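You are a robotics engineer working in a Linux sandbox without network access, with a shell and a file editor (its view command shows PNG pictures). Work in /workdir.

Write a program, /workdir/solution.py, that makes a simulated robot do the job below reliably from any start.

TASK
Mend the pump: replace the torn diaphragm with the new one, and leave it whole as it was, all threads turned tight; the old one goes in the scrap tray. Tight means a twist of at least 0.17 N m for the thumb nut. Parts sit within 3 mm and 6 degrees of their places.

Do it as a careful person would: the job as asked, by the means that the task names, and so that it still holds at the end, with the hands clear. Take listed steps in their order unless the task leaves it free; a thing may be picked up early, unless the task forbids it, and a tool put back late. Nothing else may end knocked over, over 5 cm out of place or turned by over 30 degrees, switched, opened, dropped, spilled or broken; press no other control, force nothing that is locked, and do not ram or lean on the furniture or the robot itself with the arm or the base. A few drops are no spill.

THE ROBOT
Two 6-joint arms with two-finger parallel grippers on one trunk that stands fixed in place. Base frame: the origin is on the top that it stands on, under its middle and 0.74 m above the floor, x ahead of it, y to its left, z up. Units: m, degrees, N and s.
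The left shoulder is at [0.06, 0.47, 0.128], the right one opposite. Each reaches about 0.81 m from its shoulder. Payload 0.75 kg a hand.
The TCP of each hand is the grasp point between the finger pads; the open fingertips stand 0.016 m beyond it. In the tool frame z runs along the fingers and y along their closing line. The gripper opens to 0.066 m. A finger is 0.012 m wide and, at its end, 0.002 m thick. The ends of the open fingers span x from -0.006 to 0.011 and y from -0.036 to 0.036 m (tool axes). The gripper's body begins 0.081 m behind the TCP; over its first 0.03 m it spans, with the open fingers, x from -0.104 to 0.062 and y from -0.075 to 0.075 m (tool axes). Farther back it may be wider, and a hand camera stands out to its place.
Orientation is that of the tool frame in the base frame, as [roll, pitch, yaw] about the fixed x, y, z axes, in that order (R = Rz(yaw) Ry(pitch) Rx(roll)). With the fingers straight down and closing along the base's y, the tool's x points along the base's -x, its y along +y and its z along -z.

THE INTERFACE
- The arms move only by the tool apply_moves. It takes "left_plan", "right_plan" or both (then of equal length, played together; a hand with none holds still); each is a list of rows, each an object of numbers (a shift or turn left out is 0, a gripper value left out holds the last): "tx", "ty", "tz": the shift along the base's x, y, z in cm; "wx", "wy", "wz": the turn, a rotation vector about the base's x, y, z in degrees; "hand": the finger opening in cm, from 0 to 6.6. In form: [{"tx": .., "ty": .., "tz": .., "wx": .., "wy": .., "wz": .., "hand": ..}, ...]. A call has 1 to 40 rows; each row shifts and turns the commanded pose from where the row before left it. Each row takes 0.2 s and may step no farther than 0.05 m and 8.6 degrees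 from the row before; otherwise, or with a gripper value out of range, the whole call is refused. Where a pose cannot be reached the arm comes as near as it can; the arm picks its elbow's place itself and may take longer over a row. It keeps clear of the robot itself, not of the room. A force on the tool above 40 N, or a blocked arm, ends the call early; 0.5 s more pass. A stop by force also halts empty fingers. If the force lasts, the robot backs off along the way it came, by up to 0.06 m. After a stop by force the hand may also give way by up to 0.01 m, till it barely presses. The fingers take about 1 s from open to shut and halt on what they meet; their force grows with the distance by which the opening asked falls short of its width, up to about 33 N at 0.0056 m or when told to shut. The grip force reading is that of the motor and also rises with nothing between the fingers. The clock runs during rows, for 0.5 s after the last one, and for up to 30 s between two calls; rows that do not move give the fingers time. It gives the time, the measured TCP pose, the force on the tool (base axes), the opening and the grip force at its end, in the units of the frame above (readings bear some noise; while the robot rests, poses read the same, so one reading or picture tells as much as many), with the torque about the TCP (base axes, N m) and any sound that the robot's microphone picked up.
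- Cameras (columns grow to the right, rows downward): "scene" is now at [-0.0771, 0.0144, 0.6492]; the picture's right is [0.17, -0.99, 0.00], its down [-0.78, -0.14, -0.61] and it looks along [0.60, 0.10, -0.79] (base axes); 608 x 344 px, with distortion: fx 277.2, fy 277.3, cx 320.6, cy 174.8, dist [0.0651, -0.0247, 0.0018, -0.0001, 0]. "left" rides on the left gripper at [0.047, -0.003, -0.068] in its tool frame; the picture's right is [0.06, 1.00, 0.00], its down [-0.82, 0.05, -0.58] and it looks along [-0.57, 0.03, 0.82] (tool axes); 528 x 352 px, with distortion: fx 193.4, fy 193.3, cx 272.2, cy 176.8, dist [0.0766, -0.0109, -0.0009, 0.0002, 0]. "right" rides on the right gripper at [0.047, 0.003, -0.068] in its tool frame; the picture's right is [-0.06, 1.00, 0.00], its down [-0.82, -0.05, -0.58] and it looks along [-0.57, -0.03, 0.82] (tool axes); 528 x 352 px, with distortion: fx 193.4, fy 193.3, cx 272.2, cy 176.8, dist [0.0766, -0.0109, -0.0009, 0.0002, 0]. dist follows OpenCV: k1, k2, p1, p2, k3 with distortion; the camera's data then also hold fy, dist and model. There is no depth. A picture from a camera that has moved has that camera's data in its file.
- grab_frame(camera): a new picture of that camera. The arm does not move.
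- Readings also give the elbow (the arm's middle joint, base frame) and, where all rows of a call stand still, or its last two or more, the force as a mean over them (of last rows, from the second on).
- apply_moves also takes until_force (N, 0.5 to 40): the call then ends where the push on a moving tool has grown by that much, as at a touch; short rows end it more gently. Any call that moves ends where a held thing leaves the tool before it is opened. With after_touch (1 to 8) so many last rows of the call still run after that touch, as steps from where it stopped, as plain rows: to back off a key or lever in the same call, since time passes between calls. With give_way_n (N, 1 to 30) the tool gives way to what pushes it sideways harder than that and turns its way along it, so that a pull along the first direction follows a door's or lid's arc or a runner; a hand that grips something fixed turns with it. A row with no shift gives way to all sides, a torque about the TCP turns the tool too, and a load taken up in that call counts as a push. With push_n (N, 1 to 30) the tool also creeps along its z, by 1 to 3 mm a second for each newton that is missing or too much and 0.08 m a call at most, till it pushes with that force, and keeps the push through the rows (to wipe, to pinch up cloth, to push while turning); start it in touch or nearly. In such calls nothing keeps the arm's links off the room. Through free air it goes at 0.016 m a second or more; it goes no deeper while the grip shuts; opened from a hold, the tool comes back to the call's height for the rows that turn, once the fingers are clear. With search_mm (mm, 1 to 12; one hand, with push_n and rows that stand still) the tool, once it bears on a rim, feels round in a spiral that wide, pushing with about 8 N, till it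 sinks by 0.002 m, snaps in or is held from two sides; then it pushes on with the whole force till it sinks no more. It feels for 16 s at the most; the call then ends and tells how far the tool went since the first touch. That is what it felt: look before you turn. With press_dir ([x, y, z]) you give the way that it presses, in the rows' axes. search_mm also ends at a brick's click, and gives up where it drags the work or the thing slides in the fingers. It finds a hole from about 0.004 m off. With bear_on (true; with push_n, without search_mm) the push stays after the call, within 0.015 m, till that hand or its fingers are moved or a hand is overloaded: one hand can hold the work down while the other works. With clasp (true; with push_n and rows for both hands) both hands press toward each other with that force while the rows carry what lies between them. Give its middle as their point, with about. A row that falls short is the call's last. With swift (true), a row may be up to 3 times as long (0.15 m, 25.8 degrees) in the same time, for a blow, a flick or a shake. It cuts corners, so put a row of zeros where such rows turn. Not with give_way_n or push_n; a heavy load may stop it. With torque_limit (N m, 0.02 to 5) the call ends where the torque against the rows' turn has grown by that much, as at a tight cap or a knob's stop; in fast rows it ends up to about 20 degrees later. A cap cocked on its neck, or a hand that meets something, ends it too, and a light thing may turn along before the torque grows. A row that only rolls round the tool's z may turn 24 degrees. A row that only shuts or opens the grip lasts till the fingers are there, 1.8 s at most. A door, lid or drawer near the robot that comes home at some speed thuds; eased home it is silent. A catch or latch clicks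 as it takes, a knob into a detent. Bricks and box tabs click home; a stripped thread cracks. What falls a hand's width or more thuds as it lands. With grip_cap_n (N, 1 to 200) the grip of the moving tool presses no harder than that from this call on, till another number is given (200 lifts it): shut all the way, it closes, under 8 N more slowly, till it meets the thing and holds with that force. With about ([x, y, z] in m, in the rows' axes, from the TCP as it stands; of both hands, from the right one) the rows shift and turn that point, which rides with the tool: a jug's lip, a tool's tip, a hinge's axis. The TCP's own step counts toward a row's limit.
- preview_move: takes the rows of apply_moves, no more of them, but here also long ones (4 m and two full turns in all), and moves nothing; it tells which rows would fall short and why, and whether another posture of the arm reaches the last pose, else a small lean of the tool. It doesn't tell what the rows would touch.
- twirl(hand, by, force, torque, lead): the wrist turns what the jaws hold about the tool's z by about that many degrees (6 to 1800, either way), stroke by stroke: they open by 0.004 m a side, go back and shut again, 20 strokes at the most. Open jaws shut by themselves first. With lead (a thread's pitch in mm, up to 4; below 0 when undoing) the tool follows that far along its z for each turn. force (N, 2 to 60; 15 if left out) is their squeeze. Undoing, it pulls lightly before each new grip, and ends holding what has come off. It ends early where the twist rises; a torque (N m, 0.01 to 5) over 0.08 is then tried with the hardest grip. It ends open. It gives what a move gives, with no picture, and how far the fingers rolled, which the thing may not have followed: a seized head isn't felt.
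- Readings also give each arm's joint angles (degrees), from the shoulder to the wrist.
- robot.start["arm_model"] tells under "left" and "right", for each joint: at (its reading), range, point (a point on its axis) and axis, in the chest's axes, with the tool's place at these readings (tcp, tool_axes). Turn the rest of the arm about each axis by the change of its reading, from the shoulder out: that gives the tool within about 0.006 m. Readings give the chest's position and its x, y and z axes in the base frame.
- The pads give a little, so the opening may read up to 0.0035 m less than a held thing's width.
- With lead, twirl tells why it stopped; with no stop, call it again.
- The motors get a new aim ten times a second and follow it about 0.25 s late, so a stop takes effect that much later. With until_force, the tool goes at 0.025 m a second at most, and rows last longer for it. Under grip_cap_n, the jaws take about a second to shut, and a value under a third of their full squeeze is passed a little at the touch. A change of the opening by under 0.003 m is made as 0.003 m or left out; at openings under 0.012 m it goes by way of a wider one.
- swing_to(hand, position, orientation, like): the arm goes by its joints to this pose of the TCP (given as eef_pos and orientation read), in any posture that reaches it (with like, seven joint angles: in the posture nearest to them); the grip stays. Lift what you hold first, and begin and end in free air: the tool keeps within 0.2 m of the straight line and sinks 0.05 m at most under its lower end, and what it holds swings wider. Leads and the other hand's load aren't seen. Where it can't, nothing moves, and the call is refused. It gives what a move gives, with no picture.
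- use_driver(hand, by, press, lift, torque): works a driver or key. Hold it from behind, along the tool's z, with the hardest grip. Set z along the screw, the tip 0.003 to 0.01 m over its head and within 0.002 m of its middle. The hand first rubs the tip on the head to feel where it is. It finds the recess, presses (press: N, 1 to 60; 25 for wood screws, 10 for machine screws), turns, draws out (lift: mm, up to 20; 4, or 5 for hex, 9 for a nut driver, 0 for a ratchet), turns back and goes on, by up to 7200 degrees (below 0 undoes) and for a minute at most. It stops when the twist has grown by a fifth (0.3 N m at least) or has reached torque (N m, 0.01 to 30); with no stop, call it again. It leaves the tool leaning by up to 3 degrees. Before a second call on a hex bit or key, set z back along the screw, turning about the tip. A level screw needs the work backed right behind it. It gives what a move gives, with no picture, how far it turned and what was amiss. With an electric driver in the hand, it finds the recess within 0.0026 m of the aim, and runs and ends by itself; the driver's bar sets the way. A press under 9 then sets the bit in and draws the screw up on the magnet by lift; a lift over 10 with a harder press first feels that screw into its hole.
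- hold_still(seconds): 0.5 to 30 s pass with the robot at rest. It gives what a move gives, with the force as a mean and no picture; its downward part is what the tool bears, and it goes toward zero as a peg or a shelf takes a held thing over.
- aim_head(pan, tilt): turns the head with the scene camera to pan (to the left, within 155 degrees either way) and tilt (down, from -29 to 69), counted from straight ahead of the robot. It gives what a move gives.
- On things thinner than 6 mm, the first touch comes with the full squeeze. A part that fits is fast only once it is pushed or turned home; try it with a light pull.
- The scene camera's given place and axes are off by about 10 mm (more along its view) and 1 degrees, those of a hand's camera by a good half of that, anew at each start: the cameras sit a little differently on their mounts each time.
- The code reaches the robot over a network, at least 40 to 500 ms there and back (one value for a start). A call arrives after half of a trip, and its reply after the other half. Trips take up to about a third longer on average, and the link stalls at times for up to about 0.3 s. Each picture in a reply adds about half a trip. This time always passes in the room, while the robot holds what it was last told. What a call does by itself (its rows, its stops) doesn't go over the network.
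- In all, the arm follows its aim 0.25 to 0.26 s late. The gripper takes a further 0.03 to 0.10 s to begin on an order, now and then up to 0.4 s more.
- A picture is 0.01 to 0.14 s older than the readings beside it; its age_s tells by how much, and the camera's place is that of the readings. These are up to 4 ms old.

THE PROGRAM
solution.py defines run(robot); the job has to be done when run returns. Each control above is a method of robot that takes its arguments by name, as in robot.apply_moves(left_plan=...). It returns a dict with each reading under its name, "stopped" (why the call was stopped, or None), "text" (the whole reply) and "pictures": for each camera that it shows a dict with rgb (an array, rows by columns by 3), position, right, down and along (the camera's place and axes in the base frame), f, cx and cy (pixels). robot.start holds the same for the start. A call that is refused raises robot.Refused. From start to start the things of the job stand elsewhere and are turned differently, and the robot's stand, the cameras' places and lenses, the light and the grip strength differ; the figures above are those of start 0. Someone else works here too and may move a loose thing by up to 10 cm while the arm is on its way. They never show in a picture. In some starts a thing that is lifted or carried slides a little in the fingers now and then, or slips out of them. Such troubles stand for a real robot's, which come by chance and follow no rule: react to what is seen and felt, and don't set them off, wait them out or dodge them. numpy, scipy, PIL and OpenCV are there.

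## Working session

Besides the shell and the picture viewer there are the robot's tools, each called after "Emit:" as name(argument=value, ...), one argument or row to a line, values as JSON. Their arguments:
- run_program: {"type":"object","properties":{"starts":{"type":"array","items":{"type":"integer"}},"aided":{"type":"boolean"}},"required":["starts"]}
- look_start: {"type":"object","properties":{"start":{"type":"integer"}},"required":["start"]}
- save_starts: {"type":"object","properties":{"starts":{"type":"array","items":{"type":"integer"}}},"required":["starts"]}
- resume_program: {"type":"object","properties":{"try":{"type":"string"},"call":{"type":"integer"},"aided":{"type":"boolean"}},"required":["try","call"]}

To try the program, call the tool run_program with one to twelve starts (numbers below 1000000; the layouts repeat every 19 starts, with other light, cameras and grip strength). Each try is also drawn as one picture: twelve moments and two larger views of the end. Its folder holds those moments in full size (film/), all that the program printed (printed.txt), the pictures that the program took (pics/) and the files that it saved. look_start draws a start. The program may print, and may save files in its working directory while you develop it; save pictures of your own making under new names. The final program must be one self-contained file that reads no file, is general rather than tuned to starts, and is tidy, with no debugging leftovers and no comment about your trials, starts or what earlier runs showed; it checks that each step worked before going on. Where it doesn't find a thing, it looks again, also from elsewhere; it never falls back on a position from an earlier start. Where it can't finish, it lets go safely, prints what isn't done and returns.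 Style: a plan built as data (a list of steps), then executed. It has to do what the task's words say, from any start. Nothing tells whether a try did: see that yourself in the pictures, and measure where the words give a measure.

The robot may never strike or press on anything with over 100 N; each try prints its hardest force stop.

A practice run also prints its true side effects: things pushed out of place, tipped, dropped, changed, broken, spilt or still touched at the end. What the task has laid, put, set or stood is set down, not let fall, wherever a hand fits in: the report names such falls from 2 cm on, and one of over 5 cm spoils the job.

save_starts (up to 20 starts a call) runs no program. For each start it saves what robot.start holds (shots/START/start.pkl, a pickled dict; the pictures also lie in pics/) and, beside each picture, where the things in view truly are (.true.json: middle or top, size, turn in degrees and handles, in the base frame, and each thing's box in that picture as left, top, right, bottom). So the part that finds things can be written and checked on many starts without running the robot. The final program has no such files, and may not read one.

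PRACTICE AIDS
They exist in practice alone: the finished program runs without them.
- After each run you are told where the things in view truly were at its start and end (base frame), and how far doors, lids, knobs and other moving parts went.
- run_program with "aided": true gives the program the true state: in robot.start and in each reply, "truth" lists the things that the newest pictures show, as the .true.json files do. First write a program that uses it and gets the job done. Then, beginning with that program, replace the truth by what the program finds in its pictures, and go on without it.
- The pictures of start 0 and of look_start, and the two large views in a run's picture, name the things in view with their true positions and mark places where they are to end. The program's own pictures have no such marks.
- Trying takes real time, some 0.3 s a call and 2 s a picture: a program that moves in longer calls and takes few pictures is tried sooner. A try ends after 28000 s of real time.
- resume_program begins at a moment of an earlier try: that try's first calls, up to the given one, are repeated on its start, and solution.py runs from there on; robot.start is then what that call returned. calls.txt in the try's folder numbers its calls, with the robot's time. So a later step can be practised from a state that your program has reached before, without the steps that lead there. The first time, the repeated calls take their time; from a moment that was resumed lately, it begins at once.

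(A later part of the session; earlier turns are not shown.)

Emit:
run_program(
  starts=[3,23,17,0,5,7,8,11,14,16,18,2],
  aided=true,
)

```text
start 3: the program ran to its end; ended at 1333 s after 827 calls; force stops 0; side effects: none; picture: runs/031_start3/film.png
truly, at the start (base frame, m): new diaphragm middle [0.104, 0.146, 0.006], turned 156.0 degrees; valve head middle [0.131, 0.046, 0.124], turned -135.0 degrees; thumb nut middle [0.131, 0.072, 0.146], turned -135.0 degrees; thumb nut middle [0.131, 0.02, 0.146], turned -135.0 degrees; torn diaphragm middle [0.131, 0.046, 0.104], turned -135.0 degrees; mend scrap top [0.084, -0.127, 0.004], turned -164.0 degrees; repair leaflet middle [0.441, 0.163, 0.133], turned -149.0 degrees
truly, at the end (base frame, m): new diaphragm middle [0.131, 0.045, 0.104], turned 45.0 degrees; valve head middle [0.131, 0.045, 0.124], turned -135.0 degrees; thumb nut middle [0.131, 0.072, 0.147], turned 131.0 degrees; thumb nut middle [0.131, 0.02, 0.147], turned -91.0 degrees; torn diaphragm middle [0.095, -0.128, 0.01], turned 15.0 degrees; mend scrap top [0.084, -0.127, 0.004], turned -164.0 degrees; repair leaflet middle [0.441, 0.163, 0.133], turned -149.0 degrees
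[827] The pump is mended.
calls 827 real 949 s {'aim_head': 8, 'grab_frame': 57, 'swing_to': 5, 'apply_moves': 817} cpu 52

start 23: the program ran to its end; ended at 1326 s after 774 calls; force stops 0; side effects: none; picture: runs/031_start23/film.png
truly, at the start (base frame, m): new diaphragm middle [0.432, -0.063, 0.006], turned 51.0 degrees; valve head middle [0.187, -0.131, 0.124], turned 135.0 degrees; thumb nut middle [0.214, -0.131, 0.146], turned 135.0 degrees; thumb nut middle [0.161, -0.131, 0.146], turned 135.0 degrees; torn diaphragm middle [0.187, -0.131, 0.104], turned 135.0 degrees; mend scrap top [0.138, 0.117, 0.004], turned 171.0 degrees; repair leaflet middle [0.373, -0.473, 0.133], turned 134.0 degrees
truly, at the end (base frame, m): new diaphragm middle [0.188, -0.131, 0.104], turned -45.0 degrees; valve head middle [0.188, -0.131, 0.124], turned 135.0 degrees; thumb nut middle [0.214, -0.131, 0.147], turned -120.0 degrees; thumb nut middle [0.161, -0.131, 0.147], turned 24.0 degrees; torn diaphragm middle [0.139, 0.116, 0.01], turned -9.0 degrees; mend scrap top [0.138, 0.117, 0.004], turned 171.0 degrees; repair leaflet middle [0.373, -0.473, 0.133], turned 134.0 degrees
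[313] put the torn diaphragm in the scrap tray: the torn diaphragm slipped out of the fingers
[774] The pump is mended.
calls 774 real 998 s {'aim_head': 8, 'grab_frame': 69, 'swing_to': 3, 'apply_moves': 812} cpu 93

start 17: the program ran to its end; ended at 1286 s after 729 calls; force stops 0; side effects: none; picture: runs/031_start17/film.png
truly, at the start (base frame, m): new diaphragm middle [0.159, -0.031, 0.006], turned -47.0 degrees; valve head middle [0.36, -0.075, 0.124], turned -90.0 degrees; thumb nut middle [0.341, -0.057, 0.146], turned -90.0 degrees; thumb nut middle [0.378, -0.094, 0.146], turned -90.0 degrees; torn diaphragm middle [0.36, -0.075, 0.104], turned -90.0 degrees; mend scrap top [0.254, -0.308, 0.004], turned -110.0 degrees; scrap tray middle [0.254, -0.308, 0.015], turned -110.0 degrees; spare switch box middle [0.51, 0.693, 0.016], turned -92.0 degrees; spare switch box middle [0.51, 0.759, 0.016], turned -86.0 degrees; spare switch box middle [0.598, 0.759, 0.016], turned -94.0 degrees
truly, at the end (base frame, m): new diaphragm middle [0.361, -0.074, 0.104], turned -90.0 degrees; valve head middle [0.36, -0.074, 0.124], turned -90.0 degrees; thumb nut middle [0.341, -0.057, 0.147], turned -171.0 degrees; thumb nut middle [0.378, -0.094, 0.147], turned 172.0 degrees; torn diaphragm middle [0.255, -0.307, 0.01], turned -19.0 degrees; mend scrap top [0.254, -0.308, 0.004], turned -110.0 degrees; scrap tray middle [0.254, -0.308, 0.015], turned -110.0 degrees; spare switch box middle [0.51, 0.693, 0.016], turned -92.0 degrees
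[729] The pump is mended.
calls 729 real 871 s {'aim_head': 9, 'grab_frame': 55, 'swing_to': 4, 'apply_moves': 772} cpu 25

start 0: the program ran to its end; ended at 1044 s after 653 calls; force stops 0; side effects: none; picture: runs/031_start0/film.png
truly, at the start (base frame, m): new diaphragm middle [0.237, -0.078, 0.006], turned 163.0 degrees; valve head middle [0.152, 0.095, 0.124], turned 45.0 degrees; thumb nut middle [0.152, 0.069, 0.146], turned 45.0 degrees; thumb nut middle [0.152, 0.122, 0.146], turned 45.0 degrees; torn diaphragm middle [0.152, 0.095, 0.104], turned 45.0 degrees; mend scrap top [0.401, 0.158, 0.004], turned 76.0 degrees; scrap tray middle [0.401, 0.158, 0.015], turned 76.0 degrees
truly, at the end (base frame, m): new diaphragm middle [0.152, 0.095, 0.104], turned -135.0 degrees; valve head middle [0.151, 0.095, 0.124], turned 45.0 degrees; thumb nut middle [0.152, 0.069, 0.147], turned 134.0 degrees; thumb nut middle [0.152, 0.122, 0.147], turned -15.0 degrees; torn diaphragm middle [0.401, 0.158, 0.01], turned 75.0 degrees; mend scrap top [0.401, 0.158, 0.004], turned 76.0 degrees
[653] The pump is mended.
calls 653 real 767 s {'aim_head': 8, 'grab_frame': 48, 'swing_to': 3, 'apply_moves': 680} cpu 23

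start 5: the program ran to its end; ended at 1155 s after 707 calls; force stops 0; side effects: none; picture: runs/031_start5/film.png
truly, at the start (base frame, m): new diaphragm middle [0.061, 0.242, 0.006], turned -70.0 degrees; valve head middle [0.131, 0.046, 0.124], turned -135.0 degrees; thumb nut middle [0.131, 0.072, 0.146], turned -135.0 degrees; thumb nut middle [0.131, 0.02, 0.146], turned -135.0 degrees; torn diaphragm middle [0.131, 0.046, 0.104], turned -135.0 degrees; mend scrap top [0.06, -0.184, 0.004], turned -103.0 degrees; repair leaflet middle [0.432, 0.177, 0.133], turned -137.0 degrees
truly, at the end (base frame, m): new diaphragm middle [0.131, 0.045, 0.104], turned -135.0 degrees; valve head middle [0.131, 0.045, 0.124], turned -135.0 degrees; thumb nut middle [0.131, 0.072, 0.147], turned -141.0 degrees; thumb nut middle [0.131, 0.02, 0.147], turned 146.0 degrees; torn diaphragm middle [0.059, -0.183, 0.01], turned 76.0 degrees; mend scrap top [0.06, -0.184, 0.004], turned -103.0 degrees; repair leaflet middle [0.432, 0.177, 0.133], turned -137.0 degrees
[389] put the head back: the head does not lie as it did
[707] The pump is mended.
calls 707 real 845 s {'aim_head': 8, 'grab_frame': 58, 'swing_to': 3, 'apply_moves': 729} cpu 37

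start 7: the program ran to its end; ended at 1205 s after 730 calls; force stops 0; side effects: none; picture: runs/031_start7/film.png
truly, at the start (base frame, m): new diaphragm middle [0.295, -0.285, 0.006], turned 62.0 degrees; valve head middle [0.09, -0.075, 0.124], turned 90.0 degrees; thumb nut middle [0.109, -0.093, 0.146], turned 90.0 degrees; thumb nut middle [0.072, -0.056, 0.146], turned 90.0 degrees; torn diaphragm middle [0.09, -0.075, 0.104], turned 90.0 degrees; mend scrap top [0.13, 0.137, 0.004], turned 78.0 degrees
truly, at the end (base frame, m): new diaphragm middle [0.09, -0.074, 0.104], turned 90.0 degrees; valve head middle [0.089, -0.075, 0.124], turned 90.0 degrees; thumb nut middle [0.109, -0.094, 0.147], turned 104.0 degrees; thumb nut middle [0.072, -0.057, 0.147], turned 21.0 degrees; torn diaphragm middle [0.134, 0.132, 0.01], turned -101.0 degrees; mend scrap top [0.13, 0.137, 0.004], turned 78.0 degrees
[318] put the torn diaphragm in the scrap tray: the torn diaphragm does not lie as it did
[730] The pump is mended.
calls 730 real 852 s {'aim_head': 8, 'grab_frame': 59, 'swing_to': 3, 'apply_moves': 749} cpu 28

start 8: the program ran to its end; ended at 1540 s after 905 calls; force stops 0; side effects: none; picture: runs/031_start8/film.png
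truly, at the start (base frame, m): new diaphragm middle [0.004, 0.13, 0.006], turned -78.0 degrees; valve head middle [0.131, 0.046, 0.124], turned -135.0 degrees; thumb nut middle [0.131, 0.072, 0.146], turned -135.0 degrees; thumb nut middle [0.131, 0.02, 0.146], turned -135.0 degrees; torn diaphragm middle [0.131, 0.046, 0.104], turned -135.0 degrees; mend scrap top [0.051, -0.17, 0.004], turned -160.0 degrees; repair leaflet middle [0.509, 0.125, 0.133], turned -118.0 degrees
truly, at the end (base frame, m): new diaphragm middle [0.131, 0.045, 0.104], turned 45.0 degrees; valve head middle [0.13, 0.046, 0.124], turned -135.0 degrees; thumb nut middle [0.131, 0.072, 0.147], turned -177.0 degrees; thumb nut middle [0.131, 0.02, 0.147], turned 125.0 degrees; torn diaphragm middle [0.057, -0.17, 0.01], turned 19.0 degrees; mend scrap top [0.051, -0.17, 0.004], turned -160.0 degrees
[121] take the first nut off: the first nut slipped out of the fingers
[429] put the head back: the head does not lie as it did
[818] tighten the second nut: the second nut is not tight yet
[876] tighten the second nut: the second nut is not tight yet
[905] The pump is mended.
calls 905 real 1064 s {'aim_head': 9, 'grab_frame': 69, 'swing_to': 9, 'apply_moves': 936} cpu 34

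start 11: the program ran to its end; ended at 1148 s after 703 calls; force stops 0; side effects: none; picture: runs/031_start11/film.png
truly, at the start (base frame, m): new diaphragm middle [0.08, -0.207, 0.006], turned -69.0 degrees; valve head middle [0.117, 0.06, 0.124], turned 45.0 degrees; thumb nut middle [0.117, 0.034, 0.146], turned 45.0 degrees; thumb nut middle [0.117, 0.086, 0.146], turned 45.0 degrees; torn diaphragm middle [0.117, 0.06, 0.104], turned 45.0 degrees; mend scrap top [0.322, 0.09, 0.004], turned 35.0 degrees; scrap tray middle [0.322, 0.09, 0.015], turned 35.0 degrees
truly, at the end (base frame, m): new diaphragm middle [0.117, 0.06, 0.104], turned -134.0 degrees; valve head middle [0.117, 0.06, 0.124], turned 46.0 degrees; thumb nut middle [0.117, 0.034, 0.147], turned -46.0 degrees; thumb nut middle [0.117, 0.086, 0.147], turned -46.0 degrees; torn diaphragm middle [0.322, 0.09, 0.01], turned 35.0 degrees; mend scrap top [0.322, 0.09, 0.004], turned 35.0 degrees
[703] The pump is mended.
calls 703 real 821 s {'aim_head': 9, 'grab_frame': 52, 'swing_to': 3, 'apply_moves': 722} cpu 26

start 14: the program ran to its end; ended at 1304 s after 758 calls; force stops 0; side effects: none; picture: runs/031_start14/film.png
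truly, at the start (base frame, m): new diaphragm middle [0.194, 0.287, 0.006], turned 51.0 degrees; valve head middle [0.131, 0.046, 0.124], turned -135.0 degrees; thumb nut middle [0.131, 0.072, 0.146], turned -135.0 degrees; thumb nut middle [0.131, 0.02, 0.146], turned -135.0 degrees; torn diaphragm middle [0.131, 0.046, 0.104], turned -135.0 degrees; mend scrap top [0.046, -0.192, 0.004], turned -158.0 degrees; repair leaflet middle [0.435, 0.112, 0.133], turned -139.0 degrees
truly, at the end (base frame, m): new diaphragm middle [0.131, 0.045, 0.104], turned 45.0 degrees; valve head middle [0.13, 0.046, 0.124], turned -135.0 degrees; thumb nut middle [0.131, 0.072, 0.147], turned -163.0 degrees; thumb nut middle [0.131, 0.02, 0.147], turned 85.0 degrees; torn diaphragm middle [0.048, -0.192, 0.01], turned 21.0 degrees; mend scrap top [0.046, -0.192, 0.004], turned -158.0 degrees
[758] The pump is mended.
calls 758 real 907 s {'aim_head': 9, 'grab_frame': 57, 'swing_to': 3, 'apply_moves': 787} cpu 42

start 16: the program ran to its end; ended at 1234 s after 755 calls; force stops 0; side effects: none; picture: runs/031_start16/film.png
truly, at the start (base frame, m): new diaphragm middle [0.276, -0.174, 0.006], turned 122.0 degrees; valve head middle [0.09, -0.075, 0.124], turned 90.0 degrees; thumb nut middle [0.108, -0.094, 0.146], turned 90.0 degrees; thumb nut middle [0.071, -0.057, 0.146], turned 90.0 degrees; torn diaphragm middle [0.09, -0.075, 0.104], turned 90.0 degrees; mend scrap top [0.136, 0.101, 0.004], turned 91.0 degrees
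truly, at the end (base frame, m): new diaphragm middle [0.091, -0.075, 0.104], turned 90.0 degrees; valve head middle [0.09, -0.075, 0.124], turned 90.0 degrees; thumb nut middle [0.108, -0.094, 0.147], turned -116.0 degrees; thumb nut middle [0.071, -0.057, 0.147], turned 8.0 degrees; torn diaphragm middle [0.145, 0.112, 0.01], turned -87.0 degrees; mend scrap top [0.136, 0.101, 0.004], turned 91.0 degrees
[755] The pump is mended.
calls 755 real 877 s {'aim_head': 9, 'grab_frame': 55, 'swing_to': 3, 'apply_moves': 774} cpu 29

start 18: the program ran to its end; ended at 1154 s after 705 calls; force stops 0; side effects: none; picture: runs/031_start18/film.png
truly, at the start (base frame, m): new diaphragm middle [0.233, -0.119, 0.006], turned -122.0 degrees; valve head middle [0.117, 0.06, 0.124], turned 45.0 degrees; thumb nut middle [0.117, 0.034, 0.146], turned 45.0 degrees; thumb nut middle [0.117, 0.086, 0.146], turned 45.0 degrees; torn diaphragm middle [0.117, 0.06, 0.104], turned 45.0 degrees; mend scrap top [0.383, 0.136, 0.004], turned 68.0 degrees; scrap tray middle [0.383, 0.136, 0.015], turned 68.0 degrees
truly, at the end (base frame, m): new diaphragm middle [0.118, 0.06, 0.104], turned -135.0 degrees; valve head middle [0.117, 0.06, 0.124], turned 45.0 degrees; thumb nut middle [0.117, 0.034, 0.147], turned 20.0 degrees; thumb nut middle [0.117, 0.086, 0.147], turned -51.0 degrees; torn diaphragm middle [0.384, 0.136, 0.01], turned 66.0 degrees; mend scrap top [0.383, 0.136, 0.004], turned 68.0 degrees
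[705] The pump is mended.
calls 705 real 821 s {'aim_head': 8, 'grab_frame': 55, 'swing_to': 4, 'apply_moves': 721} cpu 25

start 2: the program ran to its end; ended at 1202 s after 760 calls; force stops 0; side effects: none; picture: runs/031_start2/film.png
truly, at the start (base frame, m): new diaphragm middle [0.284, -0.072, 0.006], turned 11.0 degrees; valve head middle [0.152, 0.095, 0.124], turned 45.0 degrees; thumb nut middle [0.152, 0.069, 0.146], turned 45.0 degrees; thumb nut middle [0.152, 0.122, 0.146], turned 45.0 degrees; torn diaphragm middle [0.152, 0.095, 0.104], turned 45.0 degrees; mend scrap top [0.365, 0.251, 0.004], turned 26.0 degrees; scrap tray middle [0.365, 0.251, 0.015], turned 26.0 degrees
truly, at the end (base frame, m): new diaphragm middle [0.152, 0.095, 0.104], turned -135.0 degrees; valve head middle [0.152, 0.095, 0.124], turned 45.0 degrees; thumb nut middle [0.152, 0.069, 0.147], turned -22.0 degrees; thumb nut middle [0.152, 0.122, 0.147], turned -57.0 degrees; torn diaphragm middle [0.364, 0.252, 0.01], turned 27.0 degrees; mend scrap top [0.365, 0.251, 0.004], turned 26.0 degrees; scrap tray middle [0.365, 0.251, 0.015], turned 26.0 degrees
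[760] The pump is mended.
calls 760 real 850 s {'aim_head': 9, 'grab_frame': 51, 'swing_to': 3, 'apply_moves': 758} cpu 24
```

```bash
cd /workdir; ls; ls src dev | head -100; wc -l src/*.py; cat build.sh; ls -d */ | head -100
```

```text
__pycache__
build.sh
dev
mont.py
pics
runs
shots
solution.py
src
src_v1
start0
dev:
__pycache__
arm.py
ba1.pkl
ba1.py
collect.py
devlib.py
ed.py
exp.py
geo.py
kin.py
off.py
parts.py
pump.py
rec.py
replay.py
s1.py
s2.py
s3.py
s4.py
s5.py
s6.py
t1.pkl
t1.py
t10.py
t11.py
t12.py
t13.py
t14.py
t15.py
t16.py
t17.py
t18.py
t19.py
t2.py
t3.py
t4.pkl
t4.py
t5.pkl
t5.py
t6.py
t7.py
t8.py
t9.py
tail.py
track.py
zoom.py

src:
a_geometry.py
b_search.py
c_edges.py
d_parts.py
e_arm.py
f_room.py
g_job.py
h_plan.py
  119 src/a_geometry.py
  125 src/b_search.py
  170 src/c_edges.py
  191 src/d_parts.py
  377 src/e_arm.py
  112 src/f_room.py
  668 src/g_job.py
   51 src/h_plan.py
 1813 total
#!/bin/bash
# build.sh [final]  -> solution.py
cd /workdir; cat src/[a-h]_*.py > dev/pump.py
if [ "$1" = final ]; then cp dev/pump.py solution.py; else cat dev/pump.py dev/tail.py $1 > solution.py; fi
python -m py_compile solution.py
__pycache__/
dev/
pics/
runs/
shots/
src/
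src_v1/
start0/
```

```bash
cd /workdir; cat src/a_geometry.py src/b_search.py
```

```text
"""Mend the pump: nuts off, head off, torn diaphragm to the tray, new one on, head on, nuts tight.

Things are found by colour patterns and measured by fitting edge models to the hand's pictures.
The same pictures calibrate each arm, so that a part can be put over the studs within a millimetre.
"""
from collections import namedtuple
from functools import cached_property
from itertools import groupby, islice, product

import cv2
import numpy as np
from scipy.sparse.csgraph import dijkstra
from scipy.spatial.transform import Rotation

AXES = np.eye(3)
UP = AXES[2]
DOWNWARD = np.diag([-1.0, 1, -1, 1])


class Setback(Exception):
    """A step did not work this time."""


# ---------------------------------------------------------------- geometry

def frame(place=(0, 0, 0), axes=AXES):
    pose = np.eye(4)
    pose[:3, 3], pose[:3, :3] = place, axes
    return pose


def turn(vector):
    return cv2.Rodrigues(np.asarray(vector, float))[0]


def upright(place, yaw=0.0):
    return frame(place, turn(UP * np.radians(yaw)))


def pitched(angle):
    return frame(axes=turn(AXES[1] * np.radians(angle)))


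def rotvec(axes):
    return Rotation.from_matrix(axes).as_rotvec()


def inv(pose):
    return frame(-pose[:3, :3].T @ pose[:3, 3], pose[:3, :3].T)


def twist(step):
    return frame(step[:3], turn(step[3:6]))


def untwist(pose):
    return np.r_[pose[:3, 3], rotvec(pose[:3, :3])]


def carry(pose, points):
    return points @ pose[:3, :3].T + pose[:3, 3]


def shifted(pose, by):
    return frame(pose[:3, 3] + by, pose[:3, :3])


def apart(a, b):
    """Shift and turn from pose b to pose a, in the base's axes."""
    return np.r_[a[:3, 3] - b[:3, 3], rotvec(a[:3, :3] @ b[:3, :3].T)]


def distance(a, b):
    """One figure for how far two poses are apart: the shift, with the turn counted at an arm of 3 cm."""
    return np.linalg.norm(apart(a, b) * np.repeat([1, 0.03], 3))


def between(a, b, share):
    step = apart(b, a) * share
    return frame(a[:3, 3] + step[:3], turn(step[3:]) @ a[:3, :3])


def yaw_of(pose):
    return np.degrees(np.arctan2(pose[1, 0], pose[0, 0]))


def lean_of(pose):
    return np.degrees(np.arccos(np.clip(pose[2, 2], -1, 1)))


def wrap(angle, period=360):
    return (angle + period / 2) % period - period / 2


def span(a, b):
    """Level distance between two poses."""
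    return np.linalg.norm(a[:2, 3] - b[:2, 3])


def fingers_down(place, yaw):
    """Tool pose with the fingers straight down and the camera looking along yaw."""
    return upright(place, yaw) @ DOWNWARD


def ramp(value, low, high):
    return np.clip((value - low) / (high - low), 0, 1)


def circle(radius, count, at=(0, 0)):
    angles = np.arange(count) * 2 * np.pi / count
    return np.c_[np.cos(angles), np.sin(angles)] * radius + at


def border(half_x, half_y, count):
    shares = (np.arange(count) + 0.5) / count * 2 - 1
    return np.array([point for u in shares for s in (-1, 1)
                     for point in ((u * half_x, s * half_y), (s * half_x, u * half_y))])


# ---------------------------------------------------------------- pictures and colour search

class View:
    """A picture with its lens, its camera's place and a mask of what hides the scene."""

    def __init__(self, picture, place=None):
        self.picture = picture
        self.height, self.width = picture["rgb"].shape[:2]
        self.image = cv2.GaussianBlur(picture["rgb"].astype(np.float32), (0, 0), 0.6)
        self.mask = np.zeros((self.height, self.width), np.uint8)
        if place is None:
            axes = np.array([picture[k] for k in ("right", "down", "along")], float).T
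            place = frame(picture["position"], Rotation.from_matrix(axes).as_matrix())
        self.place = place

    def project(self, points):
        """Pixels of points given in the camera's frame."""
        lens = self.picture
        depth = np.maximum(points[..., 2], 1e-3)
        x, y = np.clip(points[..., 0] / depth, -1.9, 1.9), np.clip(points[..., 1] / depth, -1.5, 1.5)
        k1, k2, p1, p2, k3 = map(float, lens["dist"])
        r2 = x * x + y * y
        gain = 1 + r2 * (k1 + r2 * (k2 + r2 * k3))
        return np.stack([lens["f"] * (x * gain + 2 * p1 * x * y + p2 * (r2 + 2 * x * x)) + lens["cx"],
                         lens["fy"] * (y * gain + p1 * (r2 + 2 * y * y) + 2 * p2 * x * y) + lens["cy"]], -1)

    def hide(self, shape, pose):
        """Mask a shape that stands at a pose in the camera's frame."""
        for centre, half, rounding in shape.solids():
            corners = centre + (half + rounding + 0.002) * np.array(list(product((-1, 1), repeat=3)))
            cv2.fillConvexPoly(self.mask, cv2.convexHull(self.project(carry(pose, corners)).astype(np.int32)), 1)

    def pixels(self, points):
        return self.project(carry(inv(self.place), points)).astype(np.float32)

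    @cached_property
    def colours(self):
        """How much each pixel looks like each colour; 'shade' is log brightness against the bench."""
        logs = np.log(self.image + 8)
        red, blue, shade = logs[..., 0] - logs[..., 1], logs[..., 2] - logs[..., 1], logs.mean(2)
        green = ramp(-red, 0.1, 0.24) * ramp(-blue, -0.02, 0.08) * ramp(shade, 3.5, 3.9)
        bench = green > 0.9
        shade = shade - (np.median(shade[bench]) if bench.mean() > 0.02 else 4.7)
        yellow = (np.median(blue[bench]) if bench.mean() > 0.02 else -0.2) - blue
        grey = ramp(np.abs(red + 0.03), 0.24, 0.14) * ramp(np.abs(blue), 0.24, 0.14)
        bright = (1 - green) * ramp(shade, 0.3, 0.6)
        brass = (ramp(red - blue, 0.1, 0.4) * ramp(-blue, 0.08, 0.3) * ramp(red, -0.15, -0.03)
                 * ramp(red, 0.8, 0.55) * ramp(shade, -1.0, -0.5))
        glare = ramp(self.image[..., :2].min(2), 215, 245) * ramp(-blue, 0, 0.02)
        maps = dict(green=green, shade=shade,
                    white=grey * ramp(shade, 0.1, 0.6),
                    dark=(1 - green) * ramp(shade, 0.15, -0.25),
                    red=ramp(red, 0.25, 0.5) * ramp(blue, -0.45, -0.25),
                    blue=ramp(blue, 0.15, 0.4),
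                    metal=np.maximum(brass, bright),
                    yellow=np.max([ramp(yellow, 0.12, 0.35), bright * ramp(red - blue, 0.05, 0.15), glare], 0))
        maps["ground"] = np.maximum(green, maps["red"])
        return {name: layer.astype(np.float32) for name, layer in maps.items()}


def top_view(views, colour, points):
    """The mean of a colour at a grid of points over the views that show them, and how many do."""
    total, count = 0, 0
    for view in views:
        pixels = view.pixels(points)
        shown = cv2.remap((view.mask == 0).astype(np.float32), pixels, None, cv2.INTER_NEAREST)
        total = total + shown * cv2.remap(view.colours[colour], pixels, None, cv2.INTER_LINEAR,
                                          borderMode=cv2.BORDER_REPLICATE)
        count = count + shown
    return total / np.maximum(count, 1), count


def level_grid(centre, cells, step, height):
    axis = np.arange(-cells, cells + 1) * step
    x, y = np.meshgrid(axis + centre[0], axis + centre[1])
    return np.stack([x, y, np.full_like(x, height)], -1).astype(np.float32)


# A cue holds where a colour's mean at some points, less its mean at others, rises from low to high.
Cue = namedtuple("Cue", "colour more less low high")


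def at(height, *groups):
    points = np.vstack(groups)
    return np.c_[points, np.full(len(points), height)]


def search(views, cues, centre, radius, step, yaws, base=0.0, count=3):
    """The best (score, pose) pairs of an upright thing whose foot is at the height base."""
    inner = int(radius / step)
    margin = 1 + int(max(np.hypot(*points[:, :2].T).max() for cue in cues
                         for points in (cue.more, cue.less) if points is not None) / step + 0.5)
    size, layers = 2 * inner + 1, {}

    def mean(colour, points, yaw):
        """Over the points that show; where under half of them do, it fades to zero."""
        if points is None:
            return 0
        total = np.zeros((2, size, size), np.float32)
        offsets = np.rint(carry(upright((0, 0, 0), yaw), points)[:, :2] / step).astype(int) + margin
        for (i, j), height in zip(offsets, points[:, 2]):
            if (colour, height) not in layers:
                layer, shown = top_view(views, colour, level_grid(centre, inner + margin, step, base + height))
                layers[colour, height] = np.array([layer, shown > 0], np.float32)
            total += layers[colour, height][:, j:j + size, i:i + size]
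        return total[0] / np.maximum(total[1], len(points) / 2)

    best, best_yaw = np.zeros((size, size), np.float32), np.zeros((size, size))
    for yaw in yaws:
        score = 1
        for cue in cues:
            value = mean(cue.colour, cue.more, yaw) - mean(cue.colour, cue.less, yaw)
            score = score * (0.01 + ramp(value, cue.low, cue.high))
        score = cv2.GaussianBlur(score, (0, 0), 0.6)
        best_yaw[score > best] = yaw
        best = np.maximum(best, score)
    found = []
    for _ in range(count):
        j, i = np.unravel_index(best.argmax(), best.shape)
        place = (centre[0] + (i - inner) * step, centre[1] + (j - inner) * step, base)
        found.append((float(best[j, i]) ** (1 / len(cues)), upright(place, best_yaw[j, i])))
        cv2.circle(best, (int(i), int(j)), margin, 0, -1)
    return found
```

```bash
cd /workdir; cat src/c_edges.py src/d_parts.py
```

```text
# ---------------------------------------------------------------- edge models

class Shape:
    """Boxes, cylinders and flat marks, with the points on their edges that a camera may see."""

    def __init__(self, *members):
        self.boxes, self.cylinders, self.flanks, self.edges = [], [], [], np.zeros((0, 14))
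        for shape, offset in members:
            self.boxes += [(centre + offset, half) for centre, half in shape.boxes]
            self.cylinders += [(centre + offset, *rest) for centre, *rest in shape.cylinders]
            self.flanks += [(centre + offset, *rest) for centre, *rest in shape.flanks]
            self.edges = np.vstack([self.edges, shape.edges + np.r_[offset, np.zeros(11)]])

    def add_edge(self, points, along, face_a, face_b, rounding=0.0, crease=True):
        columns = [np.broadcast_to(c, (len(points), np.shape(c)[-1]))
                   for c in (points, along, face_a, face_b, [rounding, crease])]
        self.edges = np.vstack([self.edges, np.hstack(columns)])
        return self

    def box(self, half_x, half_y, foot, top, counts, rounding=0.0, edges="tbv", creases="tbv"):
        """Edges are t(op), b(ottom) and v(ertical); those without a crease show only in outline."""
        centre, half = UP * (foot + top) / 2, np.array([half_x, half_y, (top - foot) / 2])
        self.boxes.append((centre, half))
        for a, side_b, side_c in product(range(3), (-1, 1), (-1, 1)):
            face_b, face_c = side_b * AXES[(a + 1) % 3], side_c * AXES[(a + 2) % 3]
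            sort = "v" if a == 2 else "t" if (face_b + face_c)[2] > 0 else "b"
            if sort in edges:
                shares = np.linspace(-1, 1, counts[a] + 2)[1:-1, None]
                points = centre + (face_b + face_c) * (half - rounding) + shares * AXES[a] * half
                self.add_edge(points, AXES[a], face_b, face_c, rounding, sort in creases)
        return self

    def ring(self, centre, radius, count, face=UP, rim=False):
        outward = at(0, circle(1, count))
        return self.add_edge(centre + radius * outward, np.cross(UP, outward), face, outward if rim else face)

    def cylinder(self, centre, radius, half, axis=2, rim=0, flank=0):
        centre = np.array(centre, float)
        self.cylinders.append((centre, radius, half, axis))
        if flank:
            self.flanks.append((centre, radius, half, flank))
        for face in (UP, -UP) if rim else ():
            self.ring(centre + face * half, radius, rim, face, True)
        return self

    def line(self, a, b, count, face=UP):
        along = np.subtract(b, a)
        return self.add_edge(np.linspace(a, b, count + 2)[1:-1], along / np.linalg.norm(along), face, face)

    def solids(self):
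        """Centre, half size and rounding of boxes that enclose the shape."""
        return [(centre, half, 0.0) for centre, half in self.boxes] + [
            (centre, np.where(AXES[axis], max(half - 0.4 * radius, 0), 0), radius)
            for centre, radius, half, axis in self.cylinders]

    def outline(self, eye):
        """Points and directions of the edges that face the eye."""
        points, along, face_a, face_b, rounding, crease = np.split(self.edges, [3, 6, 9, 12, 13], 1)
        sight = eye - points
        sees_a, sees_b = (sight * face_a).sum(1) > 0, (sight * face_b).sum(1) > 0
        outward = np.cross(along, sight)
        outward *= np.sign((outward * (face_a + face_b)).sum(1))[:, None]
        outward /= np.linalg.norm(outward, axis=1)[:, None] + 1e-12
        both = sees_a & sees_b
        shown = (sees_a ^ sees_b) | (both & (crease[:, 0] > 0))
        points = [(points + rounding * np.where(both[:, None], (face_a + face_b) * 0.707, outward))[shown]]
        along = [along[shown]]
        for centre, radius, half, count in self.flanks:
            toward = (eye - centre) * (1 - UP)
            near = radius / (np.linalg.norm(toward) + 1e-9)
            for side in (-1, 1) if near < 0.66 else ():
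                touch = near * (near * toward + side * np.sqrt(1 - near ** 2) * np.cross(UP, toward))
                points.append(centre + touch + np.linspace(-half, half, count + 2)[1:-1, None] * UP)
                along.append(np.tile(UP, (count, 1)))
        return np.vstack(points), np.vstack(along)

    def hides(self, eye, points, grow=-0.0004):
        """Which of the points lie in or behind this shape, seen from the eye."""
        ray = points - eye
        ray = np.where(np.abs(ray) < 1e-9, 1e-9, ray)
        end, hidden = 1 - 0.0012 / np.linalg.norm(ray, axis=1), np.zeros(len(points), bool)
        for centre, half in self.boxes:
            a, b = (centre - half - grow - eye) / ray, (centre + half + grow - eye) / ray
            enter, leave = np.minimum(a, b).max(1), np.maximum(a, b).min(1)
            hidden |= (enter < leave) & (enter < end) & (leave > 0)
        for centre, radius, half, axis in self.cylinders:
            flat, offset = 1 - AXES[axis], eye - centre
            square, mixed = ray ** 2 @ flat, ray @ (offset * flat)
            root = np.sqrt(np.maximum(mixed ** 2 - square * (offset ** 2 @ flat - (radius + grow) ** 2), 0))
            a, b = (-half - grow - offset[axis]) / ray[:, axis], (half + grow - offset[axis]) / ray[:, axis]
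            enter = np.maximum((-mixed - root) / square, np.minimum(a, b))
            leave = np.minimum((-mixed + root) / square, np.maximum(a, b))
            hidden |= (enter < leave) & (enter < end) & (leave > 0)
        return hidden


def visible_edges(view, shape, pose, covers):
    """Points, pixels and pixel normals of the edges of a shape at a pose in the camera's frame."""
    eye = inv(pose)[:3, 3]
    points, along = shape.outline(eye)
    seen = carry(pose, points)
    pixels = view.project(seen)
    tangent = view.project(carry(pose, points + 1e-4 * along)) - pixels
    length = np.linalg.norm(tangent, axis=1)
    keep = (seen[:, 2] > 0.015) & (pixels > 3).all(1) & (pixels < (view.width - 4, view.height - 4)).all(1)
    keep &= (length * seen[:, 2] > 0.25e-4 * view.picture["f"]) & ~shape.hides(eye, points)
    for cover, cover_pose in covers:
        keep &= ~cover.hides(inv(cover_pose)[:3, 3], carry(inv(cover_pose), seen), 0.0005)
    keep[keep] = view.mask[tuple(np.rint(pixels[keep]).astype(int).T[::-1])] == 0
    return points[keep], pixels[keep], tangent[keep, ::-1] * (1, -1) / length[keep, None]


def nearest_edges(image, pixels, normals, reach):
    """Along each normal, the offset and strength of the likeliest edge in the picture."""
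    steps = np.arange(-reach - 1.5, reach + 1.51, 0.5)
    lines = pixels[:, None] + steps[:, None] * normals[:, None]
    profile = sum(cv2.remap(image, (lines + k * normals[:, None, ::-1] * (1, -1)).astype(np.float32), None,
                            cv2.INTER_CUBIC, borderMode=cv2.BORDER_REPLICATE) for k in (-1, 0, 1)) / 3
    slope = np.linalg.norm(profile[:, 2:] - profile[:, :-2], axis=2)
    left, middle, right, steps = slope[:, :-2], slope[:, 1:-1], slope[:, 2:], steps[2:-2]
    score = ((middle >= left) & (middle > right)) * np.sqrt(middle) * np.exp(-0.5 * (steps / (0.8 * reach)) ** 2)
    pick = np.arange(len(pixels)), score.argmax(1)
    curve = np.minimum(left[pick] - 2 * middle[pick] + right[pick], -1e-6)
    offsets = steps[pick[1]] + 0.5 * np.clip(0.5 * (left[pick] - right[pick]) / curve, -1, 1)
    return offsets, middle[pick] * (score[pick] > 0)


def slopes(function, size):
    """Jacobian at zero."""
    value = function(np.zeros(size))
    return np.stack([(function(step) - value) * 1e5 for step in np.eye(size) * 1e-5], -1)


Fit = namedtuple("Fit", "quality pose information")


def fit_edges(view, shape, pose, guess, spread, reaches, covers):
    """Move a shape from a pose on to the picture's edges, held by a guess with its covariance."""
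    hold = np.linalg.inv(spread)
    for reach in reaches:
        points, pixels, normals = visible_edges(view, shape, pose, covers)
        if len(points) < 20:
            return Fit(0.0, pose, None)
        offsets, strengths = nearest_edges(view.image, pixels, normals, reach)
        moves = slopes(lambda step: (view.project(carry(pose @ twist(step), points)) * normals).sum(1), 6)
        step, strayed = np.zeros(6), untwist(inv(guess) @ pose)
        for scale in (0.9, 0.5, 0.3, 0.3):
            misses = (offsets - moves @ step) / max(scale * reach, 0.4)
            weighted = moves.T * ramp(strengths, 2, 12) / (1 + misses ** 2) ** 2
            step = np.linalg.solve(weighted @ moves + hold, weighted @ offsets - hold @ strayed)
        pose = pose @ twist(step)
    return Fit(np.mean((np.abs(offsets - moves @ step) < 0.8) & (strengths > 4)), pose, weighted @ moves)


def measure(view, shape, guess, spread, covers=(), pinned=None, tries=16, reach=8, enough=0.9):
    """The best fit from several starts; pinned points are known to show near where the guess has them."""
    scatter = spread
    if pinned is not None:
        moves = slopes(lambda step: view.project(carry(guess @ twist(step), pinned)).ravel(), 6)
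        scatter = np.linalg.inv(np.linalg.inv(spread) + moves.T @ moves / 2.0 ** 2)
    chance, best = np.random.default_rng(0), Fit(0.0, guess, None)
    for attempt in range(tries):
        start = guess @ twist(np.linalg.cholesky(scatter) @ chance.normal(size=6) * (attempt > 1))
        reaches = [r for r in (24, 16, 11, 8, 6, 4, 3, 2, 1.5, 1.5) if r <= (reach if attempt % 2 else reach / 2)]
        best = max(best, fit_edges(view, shape, start, guess, spread, reaches, covers), key=lambda fit: fit.quality)
        if attempt and best.quality > enough - 0.02 * min(attempt, 8):
            break
    return best


# ---------------------------------------------------------------- the things
# Each thing's frame has its origin under its middle. The pump's x runs along the arrow on its head.

STUD, STUD_TIP = 0.0185, 0.149
DIAPHRAGM_SEAT, HEAD_SEAT = UP * 0.098, UP * 0.110
NUT_SEATS = [np.array([side * STUD, side * STUD, 0.138]) for side in (-1, 1)]
THREAD_LENGTH, THREAD_TURNS, NUT_TOP = 0.005, 6.25, 0.017
DISCS = circle(0.0107, 4)


def stand_shape():
    shape = Shape().box(0.0745, 0.0545, 0, 0.012, (30, 22, 2), 0.001, edges="tb")
    shape.box(0.04, 0.0295, 0.012, 0.036, (16, 12, 4), 0.002, creases="b")
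    shape.cylinder((0, 0, 0.055), 0.017, 0.019, flank=8)
    shape.box(0.024, 0.024, 0.074, 0.098, (12, 12, 5), 0.0015, creases="")
    for x, y, _ in NUT_SEATS:
        shape.cylinder((x, y, 0.123), 0.0025, 0.025, flank=12)
    return shape


def diaphragm_shape():
    shape = Shape().box(0.027, 0.027, 0.0107, 0.012, (14, 14, 1), edges="tb", creases="b")
    shape.box(0.027, 0.027, 0, 0.0107, (10, 10, 2), edges="bv", creases="")
    for centre in at(0.012, DISCS):
        shape.ring(centre, 0.004, 12)
    return shape


def head_shape():
    shape = Shape().box(0.027, 0.027, 0, 0.028, (14, 14, 7), creases="t")
    for side in (-1, 1):
        shape.cylinder((side * 0.038, 0, 0.014), 0.006, 0.011, axis=0)
        shape.ring((side * STUD, side * STUD, 0.028), 0.0033, 12)
        arrow = at(0.028, [(-0.0122, 0), (-0.0122, 0.002), (0.0025, 0.002), (0.0025, 0.0057), (0.0128, 0)])
        for a, b, count in zip(arrow, arrow[1:], (1, 6, 1, 4)):
            shape.line(a * (1, side, 1), b * (1, side, 1), count)
    return shape


def nut_shape():
    shape = Shape().cylinder((0, 0, 0.0109), 0.012, 0.0051, flank=4)
    shape.cylinder((0, 0, 0.003), 0.006, 0.003, rim=14, flank=2)
    shape.ring(UP * 0.0058, 0.012, 32, -UP, True).ring(UP * NUT_TOP, 0.0112, 32, UP, True)
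    return shape.ring(UP * NUT_TOP, 0.00265, 12).ring(UP * 0, 0.00265, 12, -UP)


def tray_shape():
    end, side = (Shape().box(*half, 0, 0.03, (0, 0, 0), edges="") for half in ((0.002, 0.06), (0.075, 0.002)))
    return Shape(*((wall, s * offset) for wall, offset in ((end, AXES[0] * 0.073), (side, AXES[1] * 0.058))
                   for s in (-1, 1)))


def arrow_cues(top):
    shaft = at(top, [(-0.009, 0), (-0.004, 0), (0.001, 0), (0.005, 0), (0.008, 0)])
    return [Cue("shade", shaft, at(top, border(0.012, 0.011, 3)[::2]), 0.1, 0.9),
            Cue("shade", at(top, [(0.004, 0.003), (0.004, -0.003)]),
                at(top, [(-0.007, 0.004), (-0.007, -0.004)]), -0.5, 0.6)]


def square_cues(top):
    inside = at(top, border(0.023, 0.023, 4))
    return [Cue("ground", at(top, border(0.034, 0.034, 4)), inside, 0.2, 0.9), Cue("dark", inside, None, -0.3, 0.8)]


def disc_cues():
    plain = at(0.012, border(0.02, 0.02, 2), circle(0.015, 8)[1::2])
    return [Cue("shade", at(0.012, [disc]), plain, 0.1, 0.6) for disc in DISCS]


def on_leaflet(across, heights):
    return np.array([(x, -0.0965 + 0.137 * z / 0.265, z) for x in across for z in heights])


def leaflet_cues():
    across, upward = np.linspace(-0.19, 0.19, 9), (0.04, 0.09, 0.14, 0.19, 0.24)
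    return [Cue("white", on_leaflet(across, upward), None, 0.05, 0.7),
            Cue("green", at(0, np.c_[across, np.full(9, -0.112)]), on_leaflet(across, [0.012]), -0.2, 1),
            Cue("green", at(0, border(0.228, 0.115, 6)), at(0, border(0.195, 0.082, 6)), 0, 0.7),
            Cue("white", on_leaflet(across, [0.252]), on_leaflet(across, [0.285]), -0.3, 0.8)] + [
        Cue("white", on_leaflet([s * 0.198], upward), on_leaflet([s * 0.225], upward), -0.4, 0.9) for s in (-1, 1)]


def sample(view, pose, points):
    """Log colours of the picture at points of a thing whose pose is in the camera's frame."""
    pixels = view.project(carry(pose, points))[None].astype(np.float32)
    return np.log(cv2.remap(view.image, pixels, None, cv2.INTER_LINEAR, borderMode=cv2.BORDER_REPLICATE)[0] + 8)


def arrow_shown(view, pose):
    """How clearly the head's arrow points along x."""
    wings = at(0.028, [(0.0038, 0.0033), (0.0038, -0.0033), (-0.011, 0.0012), (-0.011, -0.0012)])
    return sample(view, pose, wings).mean()


def holes_shown(view, pose):
    """How clearly the diaphragm's holes lie on the diagonal of the studs."""
    total = 0
    for x, y, _ in NUT_SEATS:
        around = np.median(sample(view, pose, at(0.012, circle(0.0052, 12, (x, y)))), axis=0)
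        inside = sample(view, pose, at(0.012, circle(0.001, 4, (x, y)), circle(0.0024, 12, (x, y))))
        total += np.linalg.norm(inside - around, axis=1).mean()
    return total


def bore_shown(view, pose):
    """How clearly the nut's bore shows in whichever end faces the camera."""
    eye = inv(pose)[:3, 3]
    height = NUT_TOP * (eye[2] > 0)
    if abs(eye[2] - height) < 0.25 * np.linalg.norm(eye):
        return 0
    around = np.median(sample(view, pose, at(height, circle(0.0045, 12))).mean(1))
    return ramp(around - sample(view, pose, at(height, circle(0.0012, 6))).mean(), 0.1, 0.9)


def nut_cues():
    return [Cue("yellow", at(0.012, circle(0.007, 8)), at(0.012, circle(0.02, 12)), 0.1, 0.9),
            Cue("metal", at(NUT_TOP, circle(0.006, 8)), at(NUT_TOP, circle(0.018, 12)), -0.1, 0.5)]


# yaws: tried by the search; alike: turns that only `mark` tells apart; same: turns that change nothing;
# grasps: the hand's yaws on it; tilts: the ways in which it can lie;
# middle: the height in it that the pads take; depth: how far that is beyond the TCP.
Kind = namedtuple("Kind", "shape cues yaws alike mark same grasps tilts width opening middle depth")
ANY_YAW = range(0, 360, 30)
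NUT = Kind(nut_shape(), nut_cues(), [0], [0], bore_shown, ANY_YAW, ANY_YAW, [0, 45, 90, 180],
           0.023, 0.042, 0.011, 0.009)
DIAPHRAGM = Kind(diaphragm_shape(), disc_cues() + square_cues(0.012), range(0, 90, 10), [0, 90], holes_shown,
                 [0, 180], [0, 90, 180, 270], [0], 0.054, 0.066, 0.006, 0.013)
HEAD = Kind(head_shape(), arrow_cues(0.028) + square_cues(0.028), range(0, 360, 10), [0, 180], arrow_shown,
            [0], [0, 180], [0], 0.054, 0.066, 0.014, 0.013)
STAND, TRAY, TRAY_FLOOR = stand_shape(), tray_shape(), 0.004
PUMP_CUES = arrow_cues(0.138) + [
    Cue("metal", at(0.1545, circle(0.008, 8, seat[:2])), at(0.138, circle(0.004, 4, seat[:2] * (1, -1))), 0, 0.9)
    for seat in NUT_SEATS] + [
    Cue("white", at(0.012, border(0.066, 0.046, 4)), None, 0, 0.8),
    Cue("green", at(0.012, border(0.088, 0.068, 4)), None, 0.1, 0.9),
    Cue("blue", at(0.036, border(0.033, 0.023, 4)), None, 0, 0.5)]
TRAY_CUES = [Cue("red", at(0.03, border(0.07, 0.055, 5)), None, 0.1, 1),
             Cue("red", at(0.03, border(0.072, 0.057, 8)), at(0.03, border(0.079, 0.064, 8)), 0, 1)]


def facing(kind, view, pose):
    """Of the turns that leave a thing's outline the same, the one that its marks speak for."""
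    return max((upright(UP * 0, yaw) for yaw in kind.alike), key=lambda turned: kind.mark(view, pose @ turned))


def heights(kind, pose):
    return carry(pose, kind.shape.edges[:, :3])[:, 2]


def lying(kind, place, yaw=0.0, tilt=0.0):
    """The pose of a thing that is tipped toward a yaw and touches the ground, with its middle over a place."""
    tipped = pitched(tilt) @ frame(-UP * kind.middle)
    return upright(place, yaw) @ shifted(tipped, -UP * heights(kind, tipped).min())


def likeliest_lie(views, place):
    """The pose of a nut near a place on the ground, by its silhouette and its bore in several views."""
    lies = [lying(NUT, place, yaw, tilt) for tilt in NUT.tilts for yaw in (range(0, 360, 15) if tilt % 180 else [0])]
    step, scores, poses = 0.0008, np.r_[0.05, np.zeros(len(lies) - 1)], lies
    wide, narrow = (level_grid(place[:2], cells, step, place[2] + NUT.middle) for cells in (42, 28))
    for view in views:
        yellow, shown = top_view([view], "yellow", wide)
        eye, areas, poses = view.place[:3, 3], [], []
        beyond = eye + 1.5 * (narrow.reshape(-1, 3) - eye)
        for lie in lies:
            figure = NUT.shape.hides(carry(inv(lie), eye), carry(inv(lie), beyond), 0).reshape(narrow.shape[:2])
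            match = cv2.matchTemplate(shown * (2 * yellow - 1), figure.astype(np.float32), cv2.TM_CCORR)
            _, area, _, cell = cv2.minMaxLoc(match)
            areas.append(area * step ** 2)
            poses.append(shifted(lie, np.r_[np.subtract(cell, 14) * step, 0]))
        bores = np.array([bore_shown(view, inv(view.place) @ pose) for pose in poses])
        scores += (np.array(areas) / max(*areas, 300e-6) + 0.2 * bores) * shown[24:-24, 24:-24].mean() ** 4
    return poses[scores.argmax()]


def tilt_of(kind, pose):
    """The way of lying that is nearest to a pose."""
    return min(kind.tilts, key=lambda tilt: abs(tilt - lean_of(pose)))


class Thing:
    """A part of the pump: on a seat there, in a hand, loose at a pose, or astray since it was at that pose."""

    def __init__(self, name, kind, home):
        self.name, self.kind, self.home = name, kind, home
        self.place(seat=home)

    def place(self, pose=None, seat=None, laid=False, astray=False):
        """Note where it has got to. What is laid is known to stand upright on level ground."""
        self.pose, self.seat, self.laid, self.astray, self.views = pose, seat, laid, astray, []
```

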